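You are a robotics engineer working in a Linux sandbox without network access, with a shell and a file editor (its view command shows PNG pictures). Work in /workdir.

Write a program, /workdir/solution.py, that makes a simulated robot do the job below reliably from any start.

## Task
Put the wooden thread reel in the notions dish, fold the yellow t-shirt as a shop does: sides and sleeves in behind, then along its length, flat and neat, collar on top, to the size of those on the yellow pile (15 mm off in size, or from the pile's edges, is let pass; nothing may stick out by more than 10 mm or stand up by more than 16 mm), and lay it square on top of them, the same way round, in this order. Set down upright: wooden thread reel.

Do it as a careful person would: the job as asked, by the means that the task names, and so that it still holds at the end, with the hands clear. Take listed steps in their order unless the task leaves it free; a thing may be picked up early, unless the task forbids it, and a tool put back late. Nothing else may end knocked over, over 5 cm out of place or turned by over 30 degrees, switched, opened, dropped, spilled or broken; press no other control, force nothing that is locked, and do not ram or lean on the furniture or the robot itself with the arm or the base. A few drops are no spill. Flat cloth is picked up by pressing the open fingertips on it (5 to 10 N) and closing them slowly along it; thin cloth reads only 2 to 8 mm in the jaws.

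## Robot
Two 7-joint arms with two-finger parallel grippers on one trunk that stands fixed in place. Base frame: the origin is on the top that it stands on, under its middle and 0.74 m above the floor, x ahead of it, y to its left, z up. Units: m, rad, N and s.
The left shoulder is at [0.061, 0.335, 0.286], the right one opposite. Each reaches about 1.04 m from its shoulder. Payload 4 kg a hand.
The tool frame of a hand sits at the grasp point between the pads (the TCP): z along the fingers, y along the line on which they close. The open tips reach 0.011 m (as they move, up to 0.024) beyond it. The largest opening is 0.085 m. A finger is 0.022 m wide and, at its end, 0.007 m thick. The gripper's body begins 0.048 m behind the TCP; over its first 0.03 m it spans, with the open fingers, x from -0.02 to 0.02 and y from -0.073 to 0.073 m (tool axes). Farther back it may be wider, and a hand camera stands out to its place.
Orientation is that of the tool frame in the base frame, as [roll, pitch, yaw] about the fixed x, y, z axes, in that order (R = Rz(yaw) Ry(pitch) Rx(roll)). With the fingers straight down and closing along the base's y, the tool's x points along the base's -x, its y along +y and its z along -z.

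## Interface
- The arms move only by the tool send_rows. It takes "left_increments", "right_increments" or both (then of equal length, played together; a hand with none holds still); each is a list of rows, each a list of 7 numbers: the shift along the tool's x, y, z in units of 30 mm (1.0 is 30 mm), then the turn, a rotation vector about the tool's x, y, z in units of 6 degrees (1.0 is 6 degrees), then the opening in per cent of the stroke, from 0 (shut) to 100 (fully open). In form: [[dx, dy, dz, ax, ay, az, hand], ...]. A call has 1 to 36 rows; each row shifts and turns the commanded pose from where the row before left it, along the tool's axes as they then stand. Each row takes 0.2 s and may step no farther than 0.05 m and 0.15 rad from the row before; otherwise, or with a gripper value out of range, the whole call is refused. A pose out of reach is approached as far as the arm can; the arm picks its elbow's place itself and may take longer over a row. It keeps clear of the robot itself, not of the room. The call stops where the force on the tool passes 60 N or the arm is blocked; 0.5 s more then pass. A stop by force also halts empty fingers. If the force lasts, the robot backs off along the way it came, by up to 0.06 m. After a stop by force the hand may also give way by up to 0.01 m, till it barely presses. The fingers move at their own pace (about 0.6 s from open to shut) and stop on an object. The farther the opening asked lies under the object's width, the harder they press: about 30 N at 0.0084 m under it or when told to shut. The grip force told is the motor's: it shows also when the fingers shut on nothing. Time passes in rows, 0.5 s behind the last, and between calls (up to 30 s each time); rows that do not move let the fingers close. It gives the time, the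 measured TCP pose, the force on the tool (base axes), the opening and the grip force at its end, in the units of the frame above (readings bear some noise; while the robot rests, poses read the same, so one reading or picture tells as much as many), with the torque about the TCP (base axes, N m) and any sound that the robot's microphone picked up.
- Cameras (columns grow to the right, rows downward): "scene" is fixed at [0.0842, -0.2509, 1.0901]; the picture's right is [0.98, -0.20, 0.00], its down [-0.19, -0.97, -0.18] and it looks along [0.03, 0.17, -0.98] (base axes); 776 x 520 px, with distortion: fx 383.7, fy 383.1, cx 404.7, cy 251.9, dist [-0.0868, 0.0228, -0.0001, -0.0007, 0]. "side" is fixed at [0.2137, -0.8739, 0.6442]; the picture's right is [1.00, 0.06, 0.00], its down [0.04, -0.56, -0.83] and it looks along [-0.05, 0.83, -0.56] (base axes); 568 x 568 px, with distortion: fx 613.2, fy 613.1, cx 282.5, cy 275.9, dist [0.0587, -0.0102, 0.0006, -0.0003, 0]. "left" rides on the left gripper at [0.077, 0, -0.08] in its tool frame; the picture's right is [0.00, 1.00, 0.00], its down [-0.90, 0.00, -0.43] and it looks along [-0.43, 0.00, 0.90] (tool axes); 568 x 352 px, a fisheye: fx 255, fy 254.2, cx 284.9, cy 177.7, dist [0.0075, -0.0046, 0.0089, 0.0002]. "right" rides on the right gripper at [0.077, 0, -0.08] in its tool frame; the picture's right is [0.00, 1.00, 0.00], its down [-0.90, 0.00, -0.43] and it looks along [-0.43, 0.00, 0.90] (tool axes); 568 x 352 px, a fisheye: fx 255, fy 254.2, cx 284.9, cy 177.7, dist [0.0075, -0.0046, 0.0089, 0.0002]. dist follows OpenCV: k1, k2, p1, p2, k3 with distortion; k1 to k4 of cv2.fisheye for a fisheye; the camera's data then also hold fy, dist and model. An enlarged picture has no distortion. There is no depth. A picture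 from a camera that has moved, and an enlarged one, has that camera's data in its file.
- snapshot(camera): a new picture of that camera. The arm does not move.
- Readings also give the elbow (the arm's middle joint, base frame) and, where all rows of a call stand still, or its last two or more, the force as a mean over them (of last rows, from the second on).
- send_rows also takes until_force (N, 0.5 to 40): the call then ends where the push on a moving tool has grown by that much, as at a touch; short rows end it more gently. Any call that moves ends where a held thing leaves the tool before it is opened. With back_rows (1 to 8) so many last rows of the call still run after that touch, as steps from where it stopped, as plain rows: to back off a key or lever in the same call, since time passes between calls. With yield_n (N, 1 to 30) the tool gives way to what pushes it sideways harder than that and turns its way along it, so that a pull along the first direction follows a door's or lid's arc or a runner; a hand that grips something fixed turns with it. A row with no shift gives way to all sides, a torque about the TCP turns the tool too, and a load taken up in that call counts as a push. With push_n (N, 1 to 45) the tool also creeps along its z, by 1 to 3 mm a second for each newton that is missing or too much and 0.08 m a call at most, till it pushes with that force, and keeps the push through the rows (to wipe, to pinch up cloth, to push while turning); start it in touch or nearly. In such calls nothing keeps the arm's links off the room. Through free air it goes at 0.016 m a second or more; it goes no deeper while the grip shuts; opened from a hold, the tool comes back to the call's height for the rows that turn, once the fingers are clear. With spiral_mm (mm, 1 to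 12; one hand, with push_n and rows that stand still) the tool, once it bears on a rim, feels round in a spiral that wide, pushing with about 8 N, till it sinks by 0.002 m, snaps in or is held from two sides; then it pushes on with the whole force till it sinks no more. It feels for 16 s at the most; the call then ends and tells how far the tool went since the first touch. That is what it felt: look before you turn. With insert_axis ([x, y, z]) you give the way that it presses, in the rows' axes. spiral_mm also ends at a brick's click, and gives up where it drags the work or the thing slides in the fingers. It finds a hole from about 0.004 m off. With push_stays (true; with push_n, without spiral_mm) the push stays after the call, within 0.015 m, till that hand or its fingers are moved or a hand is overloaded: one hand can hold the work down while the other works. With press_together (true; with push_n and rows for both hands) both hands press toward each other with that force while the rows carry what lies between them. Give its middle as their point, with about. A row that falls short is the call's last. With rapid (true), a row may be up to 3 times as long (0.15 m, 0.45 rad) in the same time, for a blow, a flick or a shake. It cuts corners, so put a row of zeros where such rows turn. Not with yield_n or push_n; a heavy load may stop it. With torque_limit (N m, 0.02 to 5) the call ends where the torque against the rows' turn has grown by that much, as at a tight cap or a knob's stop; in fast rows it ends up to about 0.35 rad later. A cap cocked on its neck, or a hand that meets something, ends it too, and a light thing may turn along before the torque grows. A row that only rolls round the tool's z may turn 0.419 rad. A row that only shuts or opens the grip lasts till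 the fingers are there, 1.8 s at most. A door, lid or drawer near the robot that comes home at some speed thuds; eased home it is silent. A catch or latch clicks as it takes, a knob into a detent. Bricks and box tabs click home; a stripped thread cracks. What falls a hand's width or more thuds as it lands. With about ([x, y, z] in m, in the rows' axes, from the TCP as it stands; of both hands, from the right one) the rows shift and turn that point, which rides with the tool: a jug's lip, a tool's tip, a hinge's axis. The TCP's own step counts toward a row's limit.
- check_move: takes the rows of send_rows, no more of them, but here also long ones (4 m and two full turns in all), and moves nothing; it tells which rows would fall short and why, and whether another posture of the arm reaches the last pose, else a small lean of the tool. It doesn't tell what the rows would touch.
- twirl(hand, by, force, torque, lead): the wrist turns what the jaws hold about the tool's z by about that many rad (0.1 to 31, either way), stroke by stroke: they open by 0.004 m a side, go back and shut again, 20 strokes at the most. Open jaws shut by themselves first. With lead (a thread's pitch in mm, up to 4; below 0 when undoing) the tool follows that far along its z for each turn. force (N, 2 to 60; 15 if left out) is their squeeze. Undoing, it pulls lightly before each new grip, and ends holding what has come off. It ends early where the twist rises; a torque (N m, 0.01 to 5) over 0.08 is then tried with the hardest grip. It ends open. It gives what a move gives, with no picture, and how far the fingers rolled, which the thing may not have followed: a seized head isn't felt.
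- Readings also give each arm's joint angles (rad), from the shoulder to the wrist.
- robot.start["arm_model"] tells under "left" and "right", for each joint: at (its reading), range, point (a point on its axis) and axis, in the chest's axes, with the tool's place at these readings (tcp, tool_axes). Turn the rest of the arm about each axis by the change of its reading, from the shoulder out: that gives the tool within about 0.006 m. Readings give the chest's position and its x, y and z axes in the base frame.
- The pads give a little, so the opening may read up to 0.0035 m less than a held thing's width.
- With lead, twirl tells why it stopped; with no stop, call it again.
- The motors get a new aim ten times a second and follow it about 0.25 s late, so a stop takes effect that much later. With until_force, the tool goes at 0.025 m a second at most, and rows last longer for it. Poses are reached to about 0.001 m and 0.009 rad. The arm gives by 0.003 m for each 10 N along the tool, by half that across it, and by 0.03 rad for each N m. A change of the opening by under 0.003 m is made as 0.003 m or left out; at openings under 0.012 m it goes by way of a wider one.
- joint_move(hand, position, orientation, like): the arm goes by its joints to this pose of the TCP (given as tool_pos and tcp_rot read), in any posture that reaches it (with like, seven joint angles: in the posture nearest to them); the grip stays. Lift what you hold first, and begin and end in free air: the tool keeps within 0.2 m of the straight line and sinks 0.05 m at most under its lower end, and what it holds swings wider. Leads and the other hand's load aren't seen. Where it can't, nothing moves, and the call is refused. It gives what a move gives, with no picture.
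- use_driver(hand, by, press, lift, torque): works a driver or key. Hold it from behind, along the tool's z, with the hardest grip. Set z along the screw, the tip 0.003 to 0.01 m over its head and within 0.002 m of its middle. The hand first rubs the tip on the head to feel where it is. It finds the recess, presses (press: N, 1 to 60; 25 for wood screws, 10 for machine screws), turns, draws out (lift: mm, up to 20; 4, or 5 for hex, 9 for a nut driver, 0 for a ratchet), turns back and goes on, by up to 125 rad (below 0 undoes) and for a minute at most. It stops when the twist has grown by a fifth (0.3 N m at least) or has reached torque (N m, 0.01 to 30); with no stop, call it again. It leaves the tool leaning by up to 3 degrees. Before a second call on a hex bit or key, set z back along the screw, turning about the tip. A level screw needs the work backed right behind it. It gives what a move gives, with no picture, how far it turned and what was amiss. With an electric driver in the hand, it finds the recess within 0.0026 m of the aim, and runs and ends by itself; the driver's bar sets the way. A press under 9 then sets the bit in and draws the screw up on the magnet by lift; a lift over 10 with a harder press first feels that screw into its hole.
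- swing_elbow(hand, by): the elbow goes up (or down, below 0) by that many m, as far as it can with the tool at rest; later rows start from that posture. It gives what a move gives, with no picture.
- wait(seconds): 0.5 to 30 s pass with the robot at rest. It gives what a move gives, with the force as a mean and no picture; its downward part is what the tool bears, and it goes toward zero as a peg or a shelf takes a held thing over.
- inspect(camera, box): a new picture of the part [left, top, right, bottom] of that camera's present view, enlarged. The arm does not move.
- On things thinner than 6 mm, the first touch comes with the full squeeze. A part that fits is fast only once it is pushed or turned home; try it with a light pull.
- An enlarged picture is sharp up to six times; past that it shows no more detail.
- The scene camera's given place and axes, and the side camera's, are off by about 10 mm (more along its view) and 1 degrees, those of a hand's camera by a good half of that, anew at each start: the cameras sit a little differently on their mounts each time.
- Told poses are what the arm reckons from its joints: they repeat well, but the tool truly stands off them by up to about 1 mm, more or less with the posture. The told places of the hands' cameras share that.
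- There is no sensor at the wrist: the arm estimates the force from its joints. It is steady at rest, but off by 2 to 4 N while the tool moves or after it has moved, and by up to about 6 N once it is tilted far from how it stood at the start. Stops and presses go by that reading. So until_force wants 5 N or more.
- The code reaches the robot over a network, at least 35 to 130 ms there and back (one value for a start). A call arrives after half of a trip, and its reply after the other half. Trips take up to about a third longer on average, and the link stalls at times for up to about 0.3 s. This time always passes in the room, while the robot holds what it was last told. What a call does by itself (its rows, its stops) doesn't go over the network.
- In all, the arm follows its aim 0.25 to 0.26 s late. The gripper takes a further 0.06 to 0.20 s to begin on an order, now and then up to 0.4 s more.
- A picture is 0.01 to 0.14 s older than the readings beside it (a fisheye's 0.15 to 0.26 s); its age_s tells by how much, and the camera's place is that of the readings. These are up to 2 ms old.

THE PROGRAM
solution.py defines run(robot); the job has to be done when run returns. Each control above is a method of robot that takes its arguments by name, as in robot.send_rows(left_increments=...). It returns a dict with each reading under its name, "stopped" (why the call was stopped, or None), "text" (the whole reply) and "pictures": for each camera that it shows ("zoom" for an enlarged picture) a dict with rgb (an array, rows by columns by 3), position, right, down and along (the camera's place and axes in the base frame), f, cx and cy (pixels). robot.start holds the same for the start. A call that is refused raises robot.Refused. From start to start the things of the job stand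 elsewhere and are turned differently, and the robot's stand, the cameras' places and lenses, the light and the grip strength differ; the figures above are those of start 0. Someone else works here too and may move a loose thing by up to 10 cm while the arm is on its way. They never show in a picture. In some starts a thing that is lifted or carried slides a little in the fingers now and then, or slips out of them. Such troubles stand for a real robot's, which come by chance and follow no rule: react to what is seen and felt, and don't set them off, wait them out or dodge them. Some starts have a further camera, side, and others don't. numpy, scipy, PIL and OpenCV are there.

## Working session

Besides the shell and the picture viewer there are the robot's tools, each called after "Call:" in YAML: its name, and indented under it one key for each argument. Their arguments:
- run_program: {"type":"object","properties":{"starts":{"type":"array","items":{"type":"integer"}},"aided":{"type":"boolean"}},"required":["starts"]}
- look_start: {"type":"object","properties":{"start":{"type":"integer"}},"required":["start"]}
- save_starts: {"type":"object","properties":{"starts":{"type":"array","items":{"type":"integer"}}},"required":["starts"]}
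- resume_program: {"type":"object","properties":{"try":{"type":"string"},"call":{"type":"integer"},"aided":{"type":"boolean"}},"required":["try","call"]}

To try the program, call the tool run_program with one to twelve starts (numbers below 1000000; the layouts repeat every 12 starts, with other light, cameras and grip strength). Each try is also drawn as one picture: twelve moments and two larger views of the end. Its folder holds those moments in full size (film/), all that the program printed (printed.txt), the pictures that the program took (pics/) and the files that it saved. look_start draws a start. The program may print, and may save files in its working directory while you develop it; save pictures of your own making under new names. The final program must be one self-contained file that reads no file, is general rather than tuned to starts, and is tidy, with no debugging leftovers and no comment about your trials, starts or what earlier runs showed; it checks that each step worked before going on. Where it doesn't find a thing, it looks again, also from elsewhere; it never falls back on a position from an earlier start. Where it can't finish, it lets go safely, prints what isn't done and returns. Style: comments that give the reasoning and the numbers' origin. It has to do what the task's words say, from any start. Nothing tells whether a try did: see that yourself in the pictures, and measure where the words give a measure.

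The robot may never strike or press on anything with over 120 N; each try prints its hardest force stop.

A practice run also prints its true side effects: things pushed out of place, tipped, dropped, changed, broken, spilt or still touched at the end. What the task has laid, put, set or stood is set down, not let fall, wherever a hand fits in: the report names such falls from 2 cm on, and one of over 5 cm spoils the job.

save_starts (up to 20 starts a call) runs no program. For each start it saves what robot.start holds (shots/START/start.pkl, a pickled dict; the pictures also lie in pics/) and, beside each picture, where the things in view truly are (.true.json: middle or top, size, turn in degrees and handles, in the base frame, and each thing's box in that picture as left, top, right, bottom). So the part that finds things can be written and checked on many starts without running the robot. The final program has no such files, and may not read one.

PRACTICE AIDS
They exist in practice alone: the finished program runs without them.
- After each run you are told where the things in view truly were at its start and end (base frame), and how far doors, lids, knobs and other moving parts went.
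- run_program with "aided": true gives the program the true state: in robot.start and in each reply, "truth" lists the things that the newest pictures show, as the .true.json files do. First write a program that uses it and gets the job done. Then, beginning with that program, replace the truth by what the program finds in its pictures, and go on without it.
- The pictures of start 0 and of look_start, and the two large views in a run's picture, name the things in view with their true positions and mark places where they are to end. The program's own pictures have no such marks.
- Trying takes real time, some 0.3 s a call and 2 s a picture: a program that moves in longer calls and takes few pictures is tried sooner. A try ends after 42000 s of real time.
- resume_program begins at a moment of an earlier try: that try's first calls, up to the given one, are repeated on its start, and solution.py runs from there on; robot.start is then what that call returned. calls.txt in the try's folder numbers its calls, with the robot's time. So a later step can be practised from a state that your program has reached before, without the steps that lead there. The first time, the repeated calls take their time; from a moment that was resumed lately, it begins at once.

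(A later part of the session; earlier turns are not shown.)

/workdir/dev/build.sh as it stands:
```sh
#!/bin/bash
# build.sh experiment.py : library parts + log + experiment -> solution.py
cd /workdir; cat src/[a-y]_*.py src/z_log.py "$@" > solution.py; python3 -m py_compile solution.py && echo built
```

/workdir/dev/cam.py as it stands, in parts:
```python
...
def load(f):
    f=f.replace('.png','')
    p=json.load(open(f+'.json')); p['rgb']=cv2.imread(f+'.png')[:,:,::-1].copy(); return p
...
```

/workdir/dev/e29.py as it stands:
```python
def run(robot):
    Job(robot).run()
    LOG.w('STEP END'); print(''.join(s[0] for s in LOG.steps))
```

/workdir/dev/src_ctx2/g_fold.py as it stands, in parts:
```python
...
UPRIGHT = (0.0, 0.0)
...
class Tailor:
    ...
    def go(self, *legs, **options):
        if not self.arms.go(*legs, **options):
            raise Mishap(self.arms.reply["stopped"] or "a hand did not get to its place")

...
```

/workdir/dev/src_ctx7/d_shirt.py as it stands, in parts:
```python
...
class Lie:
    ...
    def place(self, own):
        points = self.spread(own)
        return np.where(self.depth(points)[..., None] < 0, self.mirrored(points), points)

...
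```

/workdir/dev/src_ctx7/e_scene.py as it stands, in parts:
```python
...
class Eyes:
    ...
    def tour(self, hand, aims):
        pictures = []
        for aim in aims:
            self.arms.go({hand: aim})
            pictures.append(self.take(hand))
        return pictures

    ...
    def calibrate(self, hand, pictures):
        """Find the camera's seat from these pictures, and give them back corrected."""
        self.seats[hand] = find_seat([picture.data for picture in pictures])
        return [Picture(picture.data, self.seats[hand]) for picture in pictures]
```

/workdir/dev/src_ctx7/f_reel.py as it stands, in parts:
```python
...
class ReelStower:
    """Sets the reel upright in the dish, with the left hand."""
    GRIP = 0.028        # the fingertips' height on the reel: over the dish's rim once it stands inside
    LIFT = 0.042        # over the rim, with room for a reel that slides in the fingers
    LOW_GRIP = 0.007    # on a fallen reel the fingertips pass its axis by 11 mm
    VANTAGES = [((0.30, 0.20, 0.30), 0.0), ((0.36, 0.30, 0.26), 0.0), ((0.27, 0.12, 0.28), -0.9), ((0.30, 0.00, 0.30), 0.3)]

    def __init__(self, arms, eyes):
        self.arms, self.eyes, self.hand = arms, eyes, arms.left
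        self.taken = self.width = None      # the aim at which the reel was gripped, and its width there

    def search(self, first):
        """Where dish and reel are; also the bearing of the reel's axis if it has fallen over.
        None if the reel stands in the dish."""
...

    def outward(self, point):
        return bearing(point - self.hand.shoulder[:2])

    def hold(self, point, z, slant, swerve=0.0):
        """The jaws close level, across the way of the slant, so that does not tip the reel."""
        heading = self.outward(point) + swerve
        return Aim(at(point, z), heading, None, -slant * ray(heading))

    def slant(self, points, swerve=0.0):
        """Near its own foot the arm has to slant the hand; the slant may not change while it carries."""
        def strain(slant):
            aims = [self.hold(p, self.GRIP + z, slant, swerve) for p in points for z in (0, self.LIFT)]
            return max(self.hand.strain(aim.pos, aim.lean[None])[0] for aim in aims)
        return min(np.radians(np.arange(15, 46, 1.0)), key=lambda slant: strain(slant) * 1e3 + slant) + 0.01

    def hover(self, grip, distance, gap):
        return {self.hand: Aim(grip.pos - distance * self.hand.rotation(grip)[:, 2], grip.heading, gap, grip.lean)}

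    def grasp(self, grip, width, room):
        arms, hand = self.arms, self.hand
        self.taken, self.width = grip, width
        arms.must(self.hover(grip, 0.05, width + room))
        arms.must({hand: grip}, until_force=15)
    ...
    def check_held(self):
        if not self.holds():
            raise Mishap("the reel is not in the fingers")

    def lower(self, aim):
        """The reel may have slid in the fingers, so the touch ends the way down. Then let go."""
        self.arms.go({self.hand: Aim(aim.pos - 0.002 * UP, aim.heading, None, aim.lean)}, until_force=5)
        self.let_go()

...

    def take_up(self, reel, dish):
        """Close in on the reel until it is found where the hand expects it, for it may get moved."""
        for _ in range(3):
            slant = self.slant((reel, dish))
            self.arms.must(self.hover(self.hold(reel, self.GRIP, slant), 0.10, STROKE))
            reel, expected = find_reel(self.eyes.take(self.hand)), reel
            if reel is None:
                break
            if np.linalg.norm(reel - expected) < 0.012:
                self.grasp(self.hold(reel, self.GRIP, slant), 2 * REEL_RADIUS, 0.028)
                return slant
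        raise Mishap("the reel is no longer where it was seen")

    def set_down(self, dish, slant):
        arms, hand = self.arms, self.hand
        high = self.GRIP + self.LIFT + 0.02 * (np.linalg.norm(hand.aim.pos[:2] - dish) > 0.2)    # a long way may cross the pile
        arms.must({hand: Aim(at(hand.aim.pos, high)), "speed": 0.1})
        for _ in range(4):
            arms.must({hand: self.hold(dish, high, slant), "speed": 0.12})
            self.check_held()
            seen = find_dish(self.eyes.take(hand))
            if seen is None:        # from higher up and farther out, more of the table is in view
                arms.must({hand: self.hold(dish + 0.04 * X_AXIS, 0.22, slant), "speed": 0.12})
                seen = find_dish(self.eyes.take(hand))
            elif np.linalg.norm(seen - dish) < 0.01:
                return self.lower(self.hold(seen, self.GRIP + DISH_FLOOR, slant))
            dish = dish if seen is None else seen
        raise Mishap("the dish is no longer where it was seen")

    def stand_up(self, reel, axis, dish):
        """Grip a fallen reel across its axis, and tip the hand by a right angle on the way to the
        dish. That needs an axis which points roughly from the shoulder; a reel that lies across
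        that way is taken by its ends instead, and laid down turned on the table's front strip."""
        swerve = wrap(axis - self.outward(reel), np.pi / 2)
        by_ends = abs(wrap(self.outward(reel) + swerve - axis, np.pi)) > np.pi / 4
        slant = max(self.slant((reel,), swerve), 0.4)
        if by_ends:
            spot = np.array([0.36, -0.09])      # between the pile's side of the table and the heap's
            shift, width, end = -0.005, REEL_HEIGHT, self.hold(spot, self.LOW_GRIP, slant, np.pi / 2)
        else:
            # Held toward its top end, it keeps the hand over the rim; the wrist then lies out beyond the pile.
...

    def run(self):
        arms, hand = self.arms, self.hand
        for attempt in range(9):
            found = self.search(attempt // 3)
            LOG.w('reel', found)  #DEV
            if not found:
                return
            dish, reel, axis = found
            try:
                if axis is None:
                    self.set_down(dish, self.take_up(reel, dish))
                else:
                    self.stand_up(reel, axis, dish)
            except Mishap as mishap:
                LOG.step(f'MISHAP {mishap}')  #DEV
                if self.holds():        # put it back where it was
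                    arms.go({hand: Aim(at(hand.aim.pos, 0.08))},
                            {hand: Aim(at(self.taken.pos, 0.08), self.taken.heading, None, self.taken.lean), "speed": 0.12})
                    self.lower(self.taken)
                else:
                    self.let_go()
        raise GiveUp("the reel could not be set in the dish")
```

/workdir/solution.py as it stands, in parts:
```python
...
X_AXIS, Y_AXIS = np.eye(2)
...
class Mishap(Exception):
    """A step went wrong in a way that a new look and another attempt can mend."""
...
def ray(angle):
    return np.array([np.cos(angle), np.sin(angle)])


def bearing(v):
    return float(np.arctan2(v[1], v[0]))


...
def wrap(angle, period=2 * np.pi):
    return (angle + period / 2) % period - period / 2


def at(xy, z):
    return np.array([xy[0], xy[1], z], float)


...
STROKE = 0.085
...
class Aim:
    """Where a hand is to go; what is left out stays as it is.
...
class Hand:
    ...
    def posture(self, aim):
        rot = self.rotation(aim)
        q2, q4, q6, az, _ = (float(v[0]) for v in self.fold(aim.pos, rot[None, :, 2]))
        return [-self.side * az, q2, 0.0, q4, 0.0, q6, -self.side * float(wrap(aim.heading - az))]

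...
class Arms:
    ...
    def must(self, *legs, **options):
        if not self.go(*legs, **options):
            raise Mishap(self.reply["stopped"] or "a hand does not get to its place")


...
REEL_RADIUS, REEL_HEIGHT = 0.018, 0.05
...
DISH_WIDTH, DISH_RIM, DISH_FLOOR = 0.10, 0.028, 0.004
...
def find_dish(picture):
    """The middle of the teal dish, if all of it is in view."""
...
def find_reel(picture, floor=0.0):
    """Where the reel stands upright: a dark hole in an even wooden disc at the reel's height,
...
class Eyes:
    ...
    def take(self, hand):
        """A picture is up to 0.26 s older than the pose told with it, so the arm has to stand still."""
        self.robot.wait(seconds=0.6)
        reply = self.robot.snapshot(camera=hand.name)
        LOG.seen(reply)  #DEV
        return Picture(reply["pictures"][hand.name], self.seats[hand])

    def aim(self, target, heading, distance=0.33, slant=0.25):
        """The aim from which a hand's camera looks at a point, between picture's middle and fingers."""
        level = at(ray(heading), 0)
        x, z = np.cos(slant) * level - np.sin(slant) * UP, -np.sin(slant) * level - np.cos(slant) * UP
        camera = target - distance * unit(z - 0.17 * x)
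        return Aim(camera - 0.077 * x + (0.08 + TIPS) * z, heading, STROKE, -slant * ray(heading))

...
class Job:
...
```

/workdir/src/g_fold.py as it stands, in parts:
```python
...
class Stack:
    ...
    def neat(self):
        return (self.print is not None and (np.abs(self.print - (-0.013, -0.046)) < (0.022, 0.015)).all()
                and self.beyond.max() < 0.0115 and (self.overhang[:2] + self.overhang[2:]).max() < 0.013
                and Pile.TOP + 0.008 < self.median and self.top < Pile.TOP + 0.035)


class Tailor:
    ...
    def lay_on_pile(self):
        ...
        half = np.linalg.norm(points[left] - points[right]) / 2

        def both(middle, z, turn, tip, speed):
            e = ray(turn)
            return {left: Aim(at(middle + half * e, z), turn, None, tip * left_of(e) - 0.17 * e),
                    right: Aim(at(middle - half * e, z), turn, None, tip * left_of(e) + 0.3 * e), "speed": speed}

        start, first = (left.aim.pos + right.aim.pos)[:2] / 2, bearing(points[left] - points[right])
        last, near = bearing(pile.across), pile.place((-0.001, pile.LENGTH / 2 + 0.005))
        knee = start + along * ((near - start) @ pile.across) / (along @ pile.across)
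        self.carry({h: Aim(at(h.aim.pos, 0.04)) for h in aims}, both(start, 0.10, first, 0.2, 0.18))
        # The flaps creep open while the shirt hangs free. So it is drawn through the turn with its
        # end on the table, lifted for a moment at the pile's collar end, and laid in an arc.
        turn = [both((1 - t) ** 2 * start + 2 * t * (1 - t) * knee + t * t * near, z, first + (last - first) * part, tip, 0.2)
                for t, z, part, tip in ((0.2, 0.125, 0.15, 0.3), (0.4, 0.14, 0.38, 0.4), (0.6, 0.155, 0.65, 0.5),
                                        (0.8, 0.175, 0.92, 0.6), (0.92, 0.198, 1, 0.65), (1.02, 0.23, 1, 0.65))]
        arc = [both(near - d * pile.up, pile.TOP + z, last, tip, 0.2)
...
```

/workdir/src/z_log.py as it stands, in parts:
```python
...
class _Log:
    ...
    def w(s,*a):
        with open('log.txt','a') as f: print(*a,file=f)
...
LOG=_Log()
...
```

View /workdir/pics/a.png

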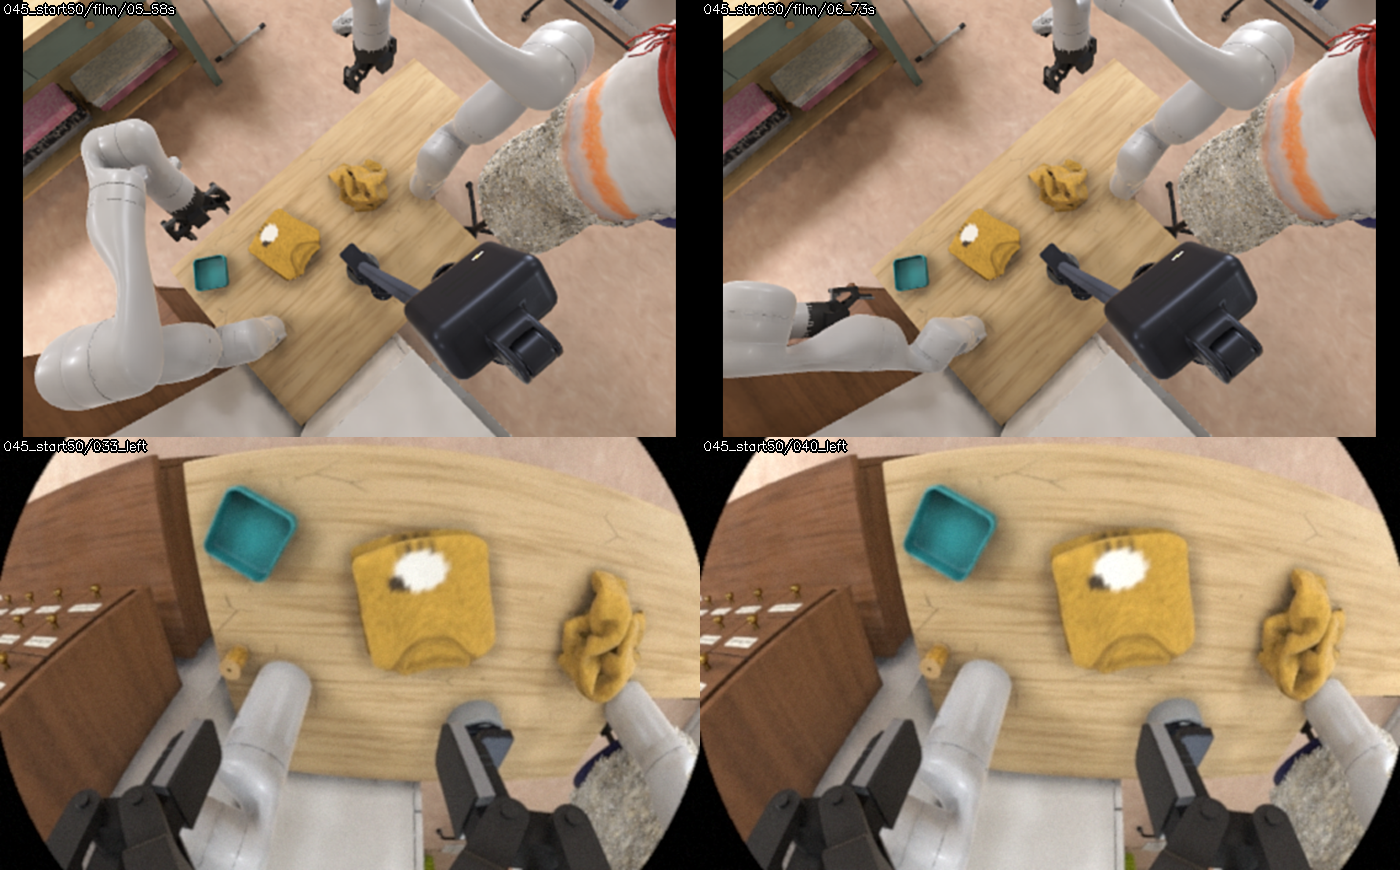

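```bash
cd /workdir; python3 - <<'E'
import re
s=open('src/f_reel.py').read()
a=s.index('    def outward(self, point):'); b=s.index('    def hover(self')
s=s[:a]+'''    def outward(self, point):
        return bearing(point - self.hand.shoulder[:2])

    def hold(self, point, z, heading, slant):
        """The jaws close level, across the way of the slant, so that does not tip the reel."""
        return Aim(at(point, z), heading, None, -slant * ray(heading))

    def stance(self, point, slants, swerves=SWERVES):
        """The heading and slant with which the hand can stand at a point. Near its own foot the arm
        has to slant the hand, best straight outward. But the wrist, also 0.1 m back along the tool,
        has to stay over the table: a tall cabinet stands at its left end, and a wall behind it."""
        def cost(swerve, slant):
            heading = self.outward(point) + swerve
            aims = [self.hold(point, self.GRIP + z, heading, slant) for z in (0, self.LIFT)]
            wrist = point + (self.hand.wrist + 0.1) * np.sin(slant) * ray(heading)
            fault = max(wrist[1] - 0.45, 0.17 - wrist[0], *(self.hand.strain(a.pos, a.lean[None])[0] for a in aims))
            return 1e3 * fault + slant + 0.5 * abs(swerve - self.swerve)

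        swerve, slant = min(product(swerves, slants), key=lambda choice: cost(*choice))
        return self.outward(point) + swerve, slant

'''+s[b:]
s=s.replace('''    VANTAGES = [''','''    SLANTS, SWERVES = np.arange(0.27, 0.8, 0.02), np.arange(-1.5, 1.55, 0.1)
    VANTAGES = [''')
s=s.replace('''        self.taken = self.width = None      # the aim at which the reel was gripped, and its width there
''','''        self.taken = self.width = None      # the aim at which the reel was gripped, and its width there
        self.swerve = 0.0                   # how far from straight outward the hand would like to head
''')
a=s.index('    def take_up(self'); b=s.index('    def run(self)')
s=s[:a]+'''    def take_up(self, reel, dish):
        """Close in on the reel until it is found where the hand expects it, for it may get moved.
        The slant may not change while the hand carries, so it has to suit the dish as well."""
        slants = self.SLANTS[self.SLANTS >= self.stance(dish, self.SLANTS)[1]]
        for _ in range(3):
            heading, slant = self.stance(reel, slants)
            self.arms.must(self.hover(self.hold(reel, self.GRIP, heading, slant), 0.10, STROKE), checked=True)
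            reel, expected = find_reel(self.eyes.take(self.hand)), reel
            if reel is None:
                break
            if np.linalg.norm(reel - expected) < 0.012:
                self.grasp(self.hold(reel, self.GRIP, heading, slant), 2 * REEL_RADIUS, 0.028)
                return slant
        raise Mishap("the reel is no longer where it was seen")

    def set_down(self, dish, slant):
        arms, hand = self.arms, self.hand
        high = self.GRIP + self.LIFT + 0.02 * (np.linalg.norm(hand.aim.pos[:2] - dish) > 0.2)    # a long way may cross the pile
        arms.must({hand: Aim(at(hand.aim.pos, high)), "speed": 0.1})
        for _ in range(4):
            stance = self.stance(dish, [slant])
            arms.must({hand: self.hold(dish, high, *stance), "speed": 0.12})
            self.check_held()
            seen = find_dish(self.eyes.take(hand))
            if seen is None:        # from higher up and farther out, more of the table is in view
                arms.must({hand: self.hold(dish + 0.04 * X_AXIS, 0.22, *stance), "speed": 0.12})
                seen = find_dish(self.eyes.take(hand))
            elif np.linalg.norm(seen - dish) < 0.01:
                return self.lower(self.hold(seen, self.GRIP + DISH_FLOOR, *stance))
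            dish = dish if seen is None else seen
        raise Mishap("the dish is no longer where it was seen")

    def stand_up(self, reel, axis, dish):
        """Grip a fallen reel across its axis, and tip the hand by a right angle on the way to the
        dish. That needs a hand which can head along the axis; else the reel is taken by its ends,
        and laid down turned on the table's front strip."""
        swerves = wrap(axis - self.outward(reel), np.pi / 2) + np.array([-1, 0, 1]) * np.pi / 2
        heading, slant = self.stance(reel, self.SLANTS[self.SLANTS > 0.4], swerves)
        if abs(wrap(heading - axis, np.pi)) > np.pi / 4:
            spot = np.array([0.36, -0.09])      # between the pile's side of the table and the heap's
            shift, width, end = -0.005, REEL_HEIGHT, self.hold(spot, self.LOW_GRIP, self.outward(spot) + np.pi / 2, slant)
        else:
            # Held toward its top end, it keeps the hand over the rim; the wrist then lies out beyond the pile.
            way = ray(2.15)
            shift, width = 0.006, 2 * REEL_RADIUS
            end = Aim(at(dish + (REEL_RADIUS - self.LOW_GRIP) * way, DISH_FLOOR + REEL_HEIGHT / 2 + shift),
                      bearing(way), None, (np.pi / 2 - slant) * way)
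        grip = self.hold(reel + shift * ray(heading), self.LOW_GRIP, heading, slant)
        self.arms.must(self.hover(grip, 0.10, width + 0.018), checked=True)
        self.grasp(grip, width, 0.018)
        self.arms.must({self.hand: Aim(at(grip.pos, 0.075)), "speed": 0.1},
                       {self.hand: Aim(at(end.pos, 0.085), end.heading, None, end.lean), "speed": 0.12}, checked=True)
        self.check_held()
        self.lower(end)

'''+s[b:]
s=s.replace('''            found = self.search(attempt // 3)
''','''            self.swerve = (0.0, 0.0, -0.7, 0.7)[attempt % 4]     # what has failed twice is tried from another side
            found = self.search(attempt // 3)
''')
open('src/f_reel.py','w').write(s)
E
dev/build.sh dev/e29.py; cat > dev/t15.py <<'E'
import sys,importlib.util,numpy as np,pickle,time
spec=importlib.util.spec_from_file_location('sol','/workdir/solution.py'); m=importlib.util.module_from_spec(spec); spec.loader.exec_module(m)
sys.path.insert(0,'/workdir/dev'); from dry import Fake
class R: start=pickle.load(open('/workdir/shots/0/start.pkl','rb'))
J=m.Job(R); S=J.stower
for sw in (0,-0.7,0.7):
  S.swerve=sw
  for p in [(0.121,0.398),(0.178,0.342),(0.173,0.384),(0.149,0.305),(0.13,0.25),(0.08,0.24),(0.08,0.41),(0.2,0.41),(0.314,0.347),(0.28,0.39),(0.37,0.39),(0.2,0.39),(0.2,0.3),(0.13,0.335)]:
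    t=time.time(); p=np.array(p); h,s=S.stance(p,S.SLANTS); a=S.hold(p,S.GRIP,h,s)
    print(sw,p,'out %.2f head %.2f slant %.2f'%(S.outward(p),h,s),'wrist',(p+0.43*np.sin(s)*m.ray(h)).round(2),'strain',S.hand.strain(a.pos,a.lean[None]).round(3),np.round(S.hand.posture(a),2),round(time.time()-t,2))
E
python3 dev/t15.py
```

```text
built
0 [0.121 0.398] out 0.80 head 0.20 slant 0.59 wrist [0.36 0.45] strain [0.] [-0.39  0.66  0.    2.47  0.    0.6   0.19] 0.09
0 [0.178 0.342] out 0.06 head 0.06 slant 0.43 wrist [0.36 0.35] strain [0.] [-0.06  0.56  0.    2.48  0.    0.53 -0.  ] 0.09
0 [0.173 0.384] out 0.41 head 0.31 slant 0.43 wrist [0.34 0.44] strain [0.] [-0.36  0.56  0.    2.46  0.    0.55  0.05] 0.09
0 [0.149 0.305] out -0.33 head -0.33 slant 0.53 wrist [0.35 0.24] strain [0.] [ 0.33  0.62  0.    2.47  0.    0.58 -0.  ] 0.09
0 [0.13 0.25] out -0.88 head -0.88 slant 0.47 wrist [0.25 0.1 ] strain [0.] [ 0.88  0.58  0.    2.47  0.    0.56 -0.  ] 0.08
0 [0.08 0.24] out -1.36 head -1.16 slant 0.57 wrist [0.17 0.03] strain [0.] [ 1.23  0.65  0.    2.43  0.    0.64 -0.07] 0.09
0 [0.08 0.41] out 1.31 head 0.11 slant 0.73 wrist [0.37 0.44] strain [0.] [-0.39  0.77  0.    2.48  0.    0.63  0.28] 0.09
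0 [0.2  0.41] out 0.49 head 0.29 slant 0.31 wrist [0.33 0.45] strain [0.] [-0.41  0.51  0.    2.46  0.    0.48  0.12] 0.08
0 [0.314 0.347] out 0.05 head 0.05 slant 0.27 wrist [0.43 0.35] strain [0.] [-0.05  0.57  0.    2.19  0.    0.65 -0.  ] 0.08
0 [0.28 0.39] out 0.24 head 0.24 slant 0.27 wrist [0.39 0.42] strain [0.] [-0.24  0.54  0.    2.28  0.    0.59 -0.  ] 0.09
0 [0.37 0.39] out 0.18 head 0.18 slant 0.27 wrist [0.48 0.41] strain [0.] [-0.18  0.64  0.    2.    0.    0.77 -0.  ] 0.08
0 [0.2  0.39] out 0.37 head 0.37 slant 0.33 wrist [0.33 0.44] strain [0.] [-0.37  0.51  0.    2.46  0.    0.49 -0.  ] 0.08
0 [0.2 0.3] out -0.24 head -0.24 slant 0.35 wrist [0.34 0.26] strain [0.] [ 0.24  0.52  0.    2.47  0.    0.5  -0.  ] 0.08
0 [0.13  0.335] out 0.00 head 0.00 slant 0.61 wrist [0.38 0.34] strain [0.] [-0.    0.68  0.    2.47  0.    0.6  -0.  ] 0.08
-0.7 [0.121 0.398] out 0.80 head 0.10 slant 0.61 wrist [0.37 0.42] strain [0.] [-0.32  0.68  0.    2.46  0.    0.61  0.22] 0.09
-0.7 [0.178 0.342] out 0.06 head -0.64 slant 0.49 wrist [0.34 0.22] strain [0.] [0.34 0.6  0.   2.48 0.   0.56 0.3 ] 0.08
-0.7 [0.173 0.384] out 0.41 head -0.29 slant 0.47 wrist [0.36 0.33] strain [0.] [-0.02  0.58  0.    2.48  0.    0.55  0.31] 0.08
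-0.7 [0.149 0.305] out -0.33 head -1.03 slant 0.59 wrist [0.27 0.1 ] strain [0.] [0.79 0.66 0.   2.46 0.   0.61 0.23] 0.08
-0.7 [0.13 0.25] out -0.88 head -1.38 slant 0.53 wrist [0.17 0.04] strain [0.] [1.19 0.62 0.   2.44 0.   0.61 0.2 ] 0.08
-0.7 [0.08 0.24] out -1.36 head -1.16 slant 0.57 wrist [0.17 0.03] strain [0.] [ 1.23  0.65  0.    2.43  0.    0.64 -0.07] 0.09
-0.7 [0.08 0.41] out 1.31 head 0.11 slant 0.73 wrist [0.37 0.44] strain [0.] [-0.39  0.77  0.    2.48  0.    0.63  0.28] 0.09
-0.7 [0.2  0.41] out 0.49 head -0.21 slant 0.35 wrist [0.34 0.38] strain [0.] [-0.2   0.52  0.    2.47  0.    0.49  0.41] 0.09
-0.7 [0.314 0.347] out 0.05 head -0.65 slant 0.27 wrist [0.41 0.28] strain [0.] [0.13 0.55 0.   2.24 0.   0.59 0.52] 0.09
-0.7 [0.28 0.39] out 0.24 head -0.46 slant 0.27 wrist [0.38 0.34] strain [0.] [-0.05  0.53  0.    2.33  0.    0.54  0.51] 0.08
-0.7 [0.37 0.39] out 0.18 head -0.52 slant 0.27 wrist [0.47 0.33] strain [0.] [-0.03  0.62  0.    2.05  0.    0.71  0.55] 0.08
-0.7 [0.2  0.39] out 0.37 head -0.33 slant 0.39 wrist [0.35 0.34] strain [0.] [-0.06  0.54  0.    2.46  0.    0.52  0.38] 0.08
-0.7 [0.2 0.3] out -0.24 head -0.94 slant 0.41 wrist [0.3  0.16] strain [0.] [0.58 0.55 0.   2.46 0.   0.53 0.37] 0.09
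-0.7 [0.13  0.335] out 0.00 head -0.70 slant 0.67 wrist [0.33 0.16] strain [0.] [0.53 0.72 0.   2.47 0.   0.63 0.17] 0.09
0.7 [0.121 0.398] out 0.80 head 0.20 slant 0.59 wrist [0.36 0.45] strain [0.] [-0.39  0.66  0.    2.47  0.    0.6   0.19] 0.08
0.7 [0.178 0.342] out 0.06 head 0.56 slant 0.47 wrist [0.34 0.45] strain [0.] [-0.34  0.58  0.    2.47  0.    0.56 -0.22] 0.08
0.7 [0.173 0.384] out 0.41 head 0.31 slant 0.43 wrist [0.34 0.44] strain [0.] [-0.36  0.56  0.    2.46  0.    0.55  0.05] 0.08
0.7 [0.149 0.305] out -0.33 head 0.37 slant 0.59 wrist [0.37 0.39] strain [0.] [-0.14  0.66  0.    2.46  0.    0.61 -0.23] 0.08
0.7 [0.13 0.25] out -0.88 head -0.18 slant 0.53 wrist [0.34 0.21] strain [0.] [ 0.46  0.62  0.    2.47  0.    0.58 -0.27] 0.08
0.7 [0.08 0.24] out -1.36 head -0.66 slant 0.57 wrist [0.26 0.1 ] strain [0.] [ 0.91  0.65  0.    2.47  0.    0.59 -0.24] 0.08
0.7 [0.08 0.41] out 1.31 head 0.11 slant 0.73 wrist [0.37 0.44] strain [0.] [-0.39  0.77  0.    2.48  0.    0.63  0.28] 0.08
0.7 [0.2  0.41] out 0.49 head 0.29 slant 0.31 wrist [0.33 0.45] strain [0.] [-0.41  0.51  0.    2.46  0.    0.48  0.12] 0.08
0.7 [0.314 0.347] out 0.05 head 0.75 slant 0.27 wrist [0.4  0.42] strain [0.] [-0.22  0.55  0.    2.24  0.    0.59 -0.52] 0.08
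0.7 [0.28 0.39] out 0.24 head 0.54 slant 0.27 wrist [0.38 0.45] strain [0.] [-0.33  0.54  0.    2.29  0.    0.58 -0.22] 0.09
0.7 [0.37 0.39] out 0.18 head 0.48 slant 0.27 wrist [0.47 0.44] strain [0.] [-0.24  0.64  0.    2.01  0.    0.76 -0.23] 0.09
0.7 [0.2  0.39] out 0.37 head 0.37 slant 0.33 wrist [0.33 0.44] strain [0.] [-0.37  0.51  0.    2.46  0.    0.49 -0.  ] 0.09
0.7 [0.2 0.3] out -0.24 head 0.46 slant 0.41 wrist [0.35 0.38] strain [0.] [-0.09  0.55  0.    2.46  0.    0.53 -0.37] 0.09
0.7 [0.13  0.335] out 0.00 head 0.40 slant 0.63 wrist [0.36 0.43] strain [0.] [-0.3   0.69  0.    2.47  0.    0.61 -0.1 ] 0.09
```

```bash
cd /workdir; for r in runs/042_* runs/045_*; do echo $r; grep -h -A1 "^N \(laid\|pats\)" $r/log.txt | grep -v '^--' | sed -e 's/peaks.*//' | awk '/^N (laid|pats)/{a=$0; next} {print "   " a; print "        " $0}' | grep -A1 pats | grep -v '^--' | tail -4 | cut -c1-190; done
```

```text
runs/042_start36
runs/042_start37
   N pats over [-5. -6.  5.  5.] beyond [3. 5. 5. 5.] print [ -8. -51.] med/top 0.0624 0.0721 10034 
        N  true [[-51, 69], [31, 63], [-36, 19], [37, 25], [-8, 96]] 0.073 [[-93, 83], [-81, -96], [86, -89], [78, 91]]
   N pats over [-6. -6.  5.  5.] beyond [3. 5. 5. 5.] print [ -8. -52.] med/top 0.0625 0.0722 10066 
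        N  true [[-52, 69], [31, 63], [-36, 19], [37, 25], [-8, 97]] 0.073 [[-93, 83], [-81, -97], [85, -90], [77, 90]]
runs/042_start38
   N pats over [  6. -15.  15.   6.] beyond [  7. -10.  15.   7.] print [-28. -64.] med/top 0.0575 0.0694 10388 
        N  true [[-68, 85], [90, 74], [5, 22], [36, 14], [-22, 79]] 0.073 [[90, 74], [-105, 74], [-92, -101], [77, -93]]
runs/042_start39
   N pats over [ 1. -5. 11. -1.] beyond [ 4.  7. 14.  1.] print [-20. -42.] med/top 0.0608 0.0735 10274 
        N  true [[-55, 69], [84, 85], [-19, 7], [37, 34], [-4, 102]] 0.073 [[-87, 84], [-88, -88], [84, -79], [84, 85]]
   N pats over [ 1. -5. 12. -0.] beyond [ 4.  7. 14.  1.] print [-20. -43.] med/top 0.0608 0.0734 10244 
        N  true [[-55, 69], [84, 85], [-19, 7], [37, 34], [-4, 102]] 0.072 [[-87, 84], [-88, -88], [84, -80], [84, 85]]
runs/042_start40
   N pats over [ 4. -3. -1. -2.] beyond [ 8.  8. -1.  2.] print [-16. -39.] med/top 0.0604 0.0694 10608 
        N  true [[-59, 93], [54, 62], [-7, 25], [47, 23], [-3, 102]] 0.071 [[98, 79], [-86, 88], [-86, -84], [83, -91]]
runs/042_start41
   N pats over [ 4. -9.  5.  5.] beyond [ 6. -7.  7.  6.] print [-19. -67.] med/top 0.0596 0.0675 10398 
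        N  true [[-45, 93], [41, 80], [-19, 3], [44, 28], [0, 84]] 0.068 [[-97, 77], [-76, -101], [82, -100], [74, 79]]
runs/042_start42
   N pats over [ 2. -5.  2.  1.] beyond [6. 2. 5. 1.] print [-19. -54.] med/top 0.0581 0.0646 10825 
        N  true [[-42, 94], [50, 74], [-16, 5], [43, 28], [7, 93]] 0.068 [[-95, 77], [-91, -86], [78, -101], [95, 67]]
runs/042_start43
   N pats over [ 7. -2.  6. -3.] beyond [8. 9. 8. 2.] print [-19. -42.] med/top 0.0624 0.0719 10747 
        N  true [[-71, 82], [56, 65], [1, -1], [26, 45], [5, 107]] 0.071 [[84, 84], [-89, 96], [-90, -86], [90, -90]]
   N pats over [ 7. -3.  6. -3.] beyond [7. 8. 8. 2.] print [-19. -42.] med/top 0.0625 0.0722 10471 
        N  true [[-71, 82], [56, 65], [1, -1], [26, 45], [5, 107]] 0.071 [[84, 83], [-89, 96], [-90, -86], [89, -91]]
runs/042_start44
runs/042_start45
   N pats over [-2. -8. -2. -2.] beyond [ 3.  3. -2.  2.] print [-13. -50.] med/top 0.0608 0.0709 9557 
        N  true [[-34, 86], [37, 77], [-22, 30], [49, 32], [-1, 97]] 0.071 [[-87, 87], [-88, -86], [79, -89], [88, 80]]
   N pats over [-2. -9. -2. -2.] beyond [ 2.  3. -2.  2.] print [-12. -50.] med/top 0.0606 0.0708 9549 
        N  true [[-34, 86], [37, 76], [-22, 30], [49, 31], [-1, 97]] 0.071 [[-87, 87], [-88, -86], [80, -90], [88, 80]]
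runs/042_start46
   N pats over [ 4. -6.  7.  1.] beyond [7. 4. 9. 3.] print [-23. -49.] med/top 0.0608 0.0709 10421 
        N  true [[-68, 76], [93, 69], [-23, 13], [49, 18], [-8, 94]] 0.07 [[-85, 86], [-85, -94], [81, -86], [99, 73]]
   N pats over [ 4. -6.  7.  2.] beyond [7. 4. 9. 3.] print [-22. -50.] med/top 0.0607 0.071 10438 
        N  true [[-68, 76], [94, 69], [-22, 12], [49, 18], [-8, 93]] 0.071 [[-84, 86], [-85, -94], [81, -86], [99, 73]]
runs/042_start47
   N pats over [-2. -5.  9.  1.] beyond [ 3.  5. 10.  2.] print [-28. -49.] med/top 0.0627 0.0684 10145 
        N  true [[-42, 80], [55, 70], [-8, 10], [33, 7], [-10, 96]] 0.068 [[-86, 87], [-97, -88], [73, -95], [87, 70]]
runs/045_start48
   N pats over [ 9. -8.  2. -1.] beyond [10.  7.  5.  2.] print [-16. -30.] med/top 0.0633 0.0755 9871 
        N  true [[-58, 66], [71, 56], [-8, 14], [24, 45], [7, 105]] 0.072 [[95, 89], [-70, 101], [-83, -87], [82, -93]]
   N pats over [ 12. -10.  -2.   1.] beyond [13.  5. -2.  2.] print [-10. -26.] med/top 0.0621 0.0699 9909 
        N  true [[-71, 58], [91, 39], [1, 33], [44, 40], [3, 105]] 0.069 [[102, 92], [-74, 101], [-85, -84], [85, -89]]
runs/045_start49
   N pats over [1. 3. 6. 8.] beyond [4. 6. 6. 8.] print [-11. -55.] med/top 0.0648 0.0721 10397 
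        N  true [[-53, 52], [21, 66], [-21, 25], [28, 28], [-15, 98]] 0.072 [[-91, 81], [-82, -99], [83, -91], [84, 74]]
   N pats over [0. 2. 8. 8.] beyond [4. 5. 8. 8.] print [-12. -55.] med/top 0.0648 0.07 10329 
        N  true [[-53, 52], [21, 66], [-22, 25], [27, 28], [-17, 96]] 0.07 [[-92, 81], [-83, -101], [83, -91], [83, 75]]
runs/045_start50
runs/045_start51
   N pats over [ 1. -5. -3.  1.] beyond [ 3. -1. -2.  1.] print [-11. -57.] med/top 0.0605 0.0667 10211 
        N  true [[-32, 84], [43, 82], [-34, 13], [52, 14], [-2, 88]] 0.067 [[-85, 79], [-86, -92], [81, -97], [82, 74]]
runs/045_start52
   N pats over [ 5. -9. -2. -1.] beyond [7. 4. 0. 2.] print [-11. -39.] med/top 0.0623 0.0704 9921 
        N  true [[-47, 77], [45, 72], [-19, 14], [56, 30], [7, 106]] 0.071 [[98, 79], [-70, 99], [-79, -86], [82, -91]]
   N pats over [ 5. -8. -2. -1.] beyond [7. 5. 0. 2.] print [-11. -39.] med/top 0.0617 0.0696 10005 
        N  true [[-48, 78], [45, 72], [-19, 14], [56, 29], [7, 105]] 0.071 [[98, 79], [-70, 99], [-82, -83], [82, -91]]
runs/045_start53
   N pats over [ 8. -1. -7. -0.] beyond [14.  7. -1.  3.] print [-12. -44.] med/top 0.0604 0.0679 10365 
        N  true [[-38, 84], [48, 66], [-9, 26], [52, 28], [14, 100]] 0.07 [[-71, 93], [-81, -86], [83, -92], [102, 78]]
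   N pats over [-2. -5.  2.  1.] beyond [5. 4. 3. 3.] print [-20. -53.] med/top 0.0592 0.0656 10384 
        N  true [[-40, 73], [39, 76], [-25, 5], [47, 35], [-8, 97]] 0.069 [[-84, 85], [-76, -97], [81, -94], [83, 78]]
runs/045_start54
   N pats over [ 4. -5.  7. -1.] beyond [5. 6. 9. 2.] print [-11. -40.] med/top 0.0618 0.0673 10681 
        N  true [[-52, 69], [51, 83], [-19, 11], [48, 42], [7, 100]] 0.068 [[-79, 93], [-84, -95], [84, -88], [90, 90]]
runs/045_start55
   N pats over [-4. -9. -5. -8.] beyond [ 4.  8. -2.  2.] print [-16. -34.] med/top 0.0629 0.0713 9297 
        N  true [[-38, 84], [44, 69], [-31, 12], [53, 45], [6, 103]] 0.072 [[86, 87], [-79, 95], [-75, -88], [86, -83]]
   N pats over [-4. -9. -5. -9.] beyond [ 4.  8. -2.  1.] print [-16. -34.] med/top 0.0621 0.0691 9469 
        N  true [[-39, 84], [44, 69], [-31, 12], [53, 46], [5, 104]] 0.07 [[85, 88], [-80, 96], [-76, -87], [86, -82]]
runs/045_start56
   N pats over [-1. -5. -5. -4.] beyond [ 3.  5. -3.  2.] print [-11. -42.] med/top 0.0645 0.0746 9525 
        N  true [[-32, 93], [44, 63], [23, -16], [53, 35], [3, 101]] 0.074 [[87, 82], [-82, 90], [-80, -84], [87, -83]]
   N pats over [-1. -6. -5. -4.] beyond [ 3.  5. -3.  2.] print [-12. -42.] med/top 0.0646 0.0744 9505 
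        N  true [[-32, 93], [44, 63], [23, -16], [53, 35], [3, 100]] 0.073 [[86, 82], [-82, 90], [-80, -84], [87, -84]]
runs/045_start57
   N pats over [ 0. -5.  3.  4.] beyond [3. 4. 4. 4.] print [ -8. -51.] med/top 0.0634 0.0695 9878 
        N  true [[-69, 87], [41, 63], [-34, 5], [46, 23], [5, 96]] 0.07 [[-80, 89], [-88, -88], [84, -101], [80, 87]]
runs/045_start58
   N pats over [ 0. -4.  3.  4.] beyond [ 4. 12.  5.  5.] print [-17. -41.] med/top 0.0626 0.0727 10147 
        N  true [[-34, 24], [35, 55], [-12, 17], [36, 32], [-9, 104]] 0.074 [[-84, 91], [-83, -97], [91, -89], [85, 88]]
   N pats over [ 0. -4.  4.  5.] beyond [ 3. 11.  4.  6.] print [-18. -43.] med/top 0.0629 0.0717 10312 
        N  true [[-33, 24], [35, 55], [-11, 16], [36, 32], [-11, 103]] 0.072 [[-86, 90], [-83, -99], [92, -89], [83, 89]]
runs/045_start59
   N pats over [ 2. -8.  1. -0.] beyond [ 4. -4.  2.  3.] print [-11. -61.] med/top 0.0598 0.0666 10404 
        N  true [[-39, 87], [55, 88], [-25, 17], [52, 18], [-4, 87]] 0.066 [[-95, 77], [-78, -99], [83, -93], [94, 74]]
```

```bash
cd /workdir; python3 - <<'E'
s=open('src/g_fold.py').read()
s=s.replace("pile.place((-0.001, pile.LENGTH / 2 + 0.005))","pile.place((-0.003, pile.LENGTH / 2 + 0.005))")
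s=s.replace("(np.abs(self.print - (-0.013, -0.046)) < (0.022, 0.015)).all()","(np.abs(self.print - (-0.013, -0.0465)) < (0.022, 0.0195)).all()")
open('src/g_fold.py','w').write(s)
E
cat > dev/ex.py <<'E'
def run(robot):
    J=Job(robot); A=J.arms; A.go({A.left:Aim((0.3,0.2,0.3),0.0,STROKE,UPRIGHT)})
    J.eyes.calibrate(A.left,[J.eyes.take(A.left)]+J.eyes.tour(A.left,[J.eyes.aim(np.array([0.22,0.12,0]),h) for h in (-1.75,-0.45,0.95)]))
    J.stower.run(); LOG.w('STEP END')
E
dev/build.sh dev/ex.py
```

```text
built
```

Call:
resume_program:
  try: "045_start50"
  call: 24
  aided: true

```text
start 50: the program ran to its end; ended at 92 s after 31 calls; force stops 0; side effects: none; picture: runs/046_start50/film.png
truly, at the start (base frame, m): wooden thread reel middle [0.176, 0.341, 0.025], turned 52.0 degrees; notions dish top [0.313, 0.347, 0.004], turned 57.0 degrees; yellow t-shirt middle [0.192, -0.18, 0.029], its own corners (two of the hem, then the upper outer ends) [[0.248, -0.148, 0.002], [0.237, -0.214, 0.002], [0.212, -0.264, 0.004], [0.165, -0.157, 0.001]], the middle of its top edge [0.194, -0.242, 0.027], 21% lying open; folded yellow t-shirt middle [0.218, 0.117, 0.03], turned 105.0 degrees; folded yellow t-shirt middle [0.222, 0.121, 0.01], turned 102.0 degrees
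truly, at the end (base frame, m): wooden thread reel middle [0.309, 0.346, 0.029], turned 40.0 degrees; notions dish top [0.313, 0.347, 0.004], turned 57.0 degrees; yellow t-shirt middle [0.192, -0.18, 0.029], its own corners (two of the hem, then the upper outer ends) [[0.248, -0.148, 0.002], [0.237, -0.214, 0.002], [0.212, -0.264, 0.004], [0.165, -0.157, 0.001]], the middle of its top edge [0.194, -0.242, 0.027], 21% lying open; folded yellow t-shirt middle [0.218, 0.117, 0.03], turned 105.0 degrees; folded yellow t-shirt middle [0.222, 0.121, 0.01], turned 102.0 degrees; notions dish middle [0.313, 0.347, 0.014], turned 57.0 degrees; red thread drawer middle [0.195, 0.6, 0.262], slid to 0.0 (shut 0.0, open 0.129); red beads drawer middle [0.195, 0.6, 0.17], slid to 0.0 (shut 0.0, open 0.129)
truly, parts that move: red buttons drawer slides from 0 (shut) to 129 (open) mm: 0 at the start, 0 to 0 on the way, 0 at the end; red thread drawer slides from 0 (shut) to 129 (open) mm: 0 at the start, 0 to 0 on the way, 0 at the end; red beads drawer slides from 0 (shut) to 129 (open) mm: 0 at the start, 0 to 0 on the way, 0 at the end; pink beads drawer slides from 0 (shut) to 129 (open) mm: 0 at the start, 0 to 0 on the way, 0 at the end; pink buttons drawer slides from 0 (shut) to 129 (open) mm: 0 at the start, 0 to 0 on the way, 0 at the end; pink thread drawer slides from 0 (shut) to 129 (open) mm: 0 at the start, 0 to 0 on the way, 0 at the end
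```

```bash
cd /workdir; grep -v "^    T \[" runs/046_start50/log.txt | tail -32 | cut -c1-170
```

```text
[50.1 r31] go 1 rows {} arrived=True 
    L [0.305, 0.198, 0.322] F[-0.2, 1.2, -0.2] gap 85.3 gf 0.1 q[0.54, 0.08, 0.06, 1.75, -0.0, 1.51, -0.48]
[55.2 r34] go 16 rows {} arrived=True 
    L [0.213, 0.081, 0.242] F[-0.5, 1.0, -0.4] gap 85.3 gf 0.0 q[0.9, 0.21, -0.31, 1.89, 0.2, 1.27, 0.47]
[59.1 r38] go 10 rows {} arrived=True 
    L [0.255, 0.103, 0.243] F[-2.1, 1.6, -0.6] gap 85.3 gf 0.1 q[0.73, 0.23, -0.05, 1.85, -0.07, 1.3, -0.3]
[63.0 r41] go 10 rows {} arrived=True 
    L [0.246, 0.15, 0.242] F[-0.9, -0.6, 0.7] gap 85.3 gf 0.0 q[0.66, 0.07, 0.16, 2.05, -0.24, 1.2, -1.35]
[67.4 r45] go 9 rows {} arrived=True 
    L [0.304, 0.198, 0.323] F[-1.4, -0.2, -0.8] gap 85.3 gf 0.0 q[0.6, 0.08, 0.12, 1.75, -0.0, 1.51, -0.48]
fallen [0.119 0.4  ] 0.84 0.77 [0.136 0.386] 140
reel (array([0.31501919, 0.34840384]), array([0.121, 0.399]), None)
[71.4 r49] go 7 rows {} arrived=True 
    L [0.188, 0.415, 0.13] F[0.1, -0.1, -0.5] gap 85.3 gf 0.1 q[0.01, 0.47, 0.52, 2.24, -0.06, 1.06, 0.37]
[73.8 r51] go 2 rows {} arrived=True 
    L [0.16, 0.408, 0.088] F[0.3, 0.3, 1.2] gap 64.0 gf 0.1 q[-0.04, 0.56, 0.49, 2.37, -0.1, 0.84, 0.41]
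[76.5 r53] go 2 rows {'until_force': 15} arrived=True 
    L [0.132, 0.401, 0.047] F[1.1, 1.0, 1.0] gap 64.0 gf 0.0 q[-0.11, 0.69, 0.43, 2.47, -0.16, 0.61, 0.47]
[78.0 r54] go 4 rows {} arrived=True 
    L [0.132, 0.402, 0.047] F[0.9, 0.9, 1.1] gap 35.2 gf 17.5 q[-0.12, 0.68, 0.42, 2.48, -0.16, 0.6, 0.48]
[79.5 r56] go 4 rows {} arrived=True 
    L [0.132, 0.402, 0.11] F[1.0, 1.0, -1.8] gap 35.2 gf 18.1 q[-0.03, 0.45, 0.52, 2.44, -0.04, 0.86, 0.39]
[82.0 r58] go 9 rows {} arrived=True 
    L [0.328, 0.349, 0.11] F[-1.1, 1.1, -0.5] gap 35.2 gf 17.9 q[0.19, 0.67, 0.38, 1.87, -0.17, 1.24, 0.24]
[86.4 r63] go 2 rows {'until_force': 5} arrived=True 
    L [0.323, 0.347, 0.05] F[0.7, 1.2, 2.9] gap 35.2 gf 17.7 q[0.18, 0.79, 0.36, 1.91, -0.22, 1.09, 0.27]
[89.0 r65] go 8 rows {} arrived=True 
    L [0.373, 0.35, 0.126] F[-1.1, 1.2, -1.6] gap 48.0 gf 0.1 q[0.18, 0.71, 0.38, 1.7, -0.18, 1.37, 0.22]
[91.0 r66] go 6 rows {} arrived=True 
    L [0.303, 0.198, 0.323] F[-0.7, 1.3, -0.3] gap 85.3 gf 0.0 q[0.69, 0.06, 0.21, 1.76, -0.0, 1.5, -0.49]
reel None
STEP END
```

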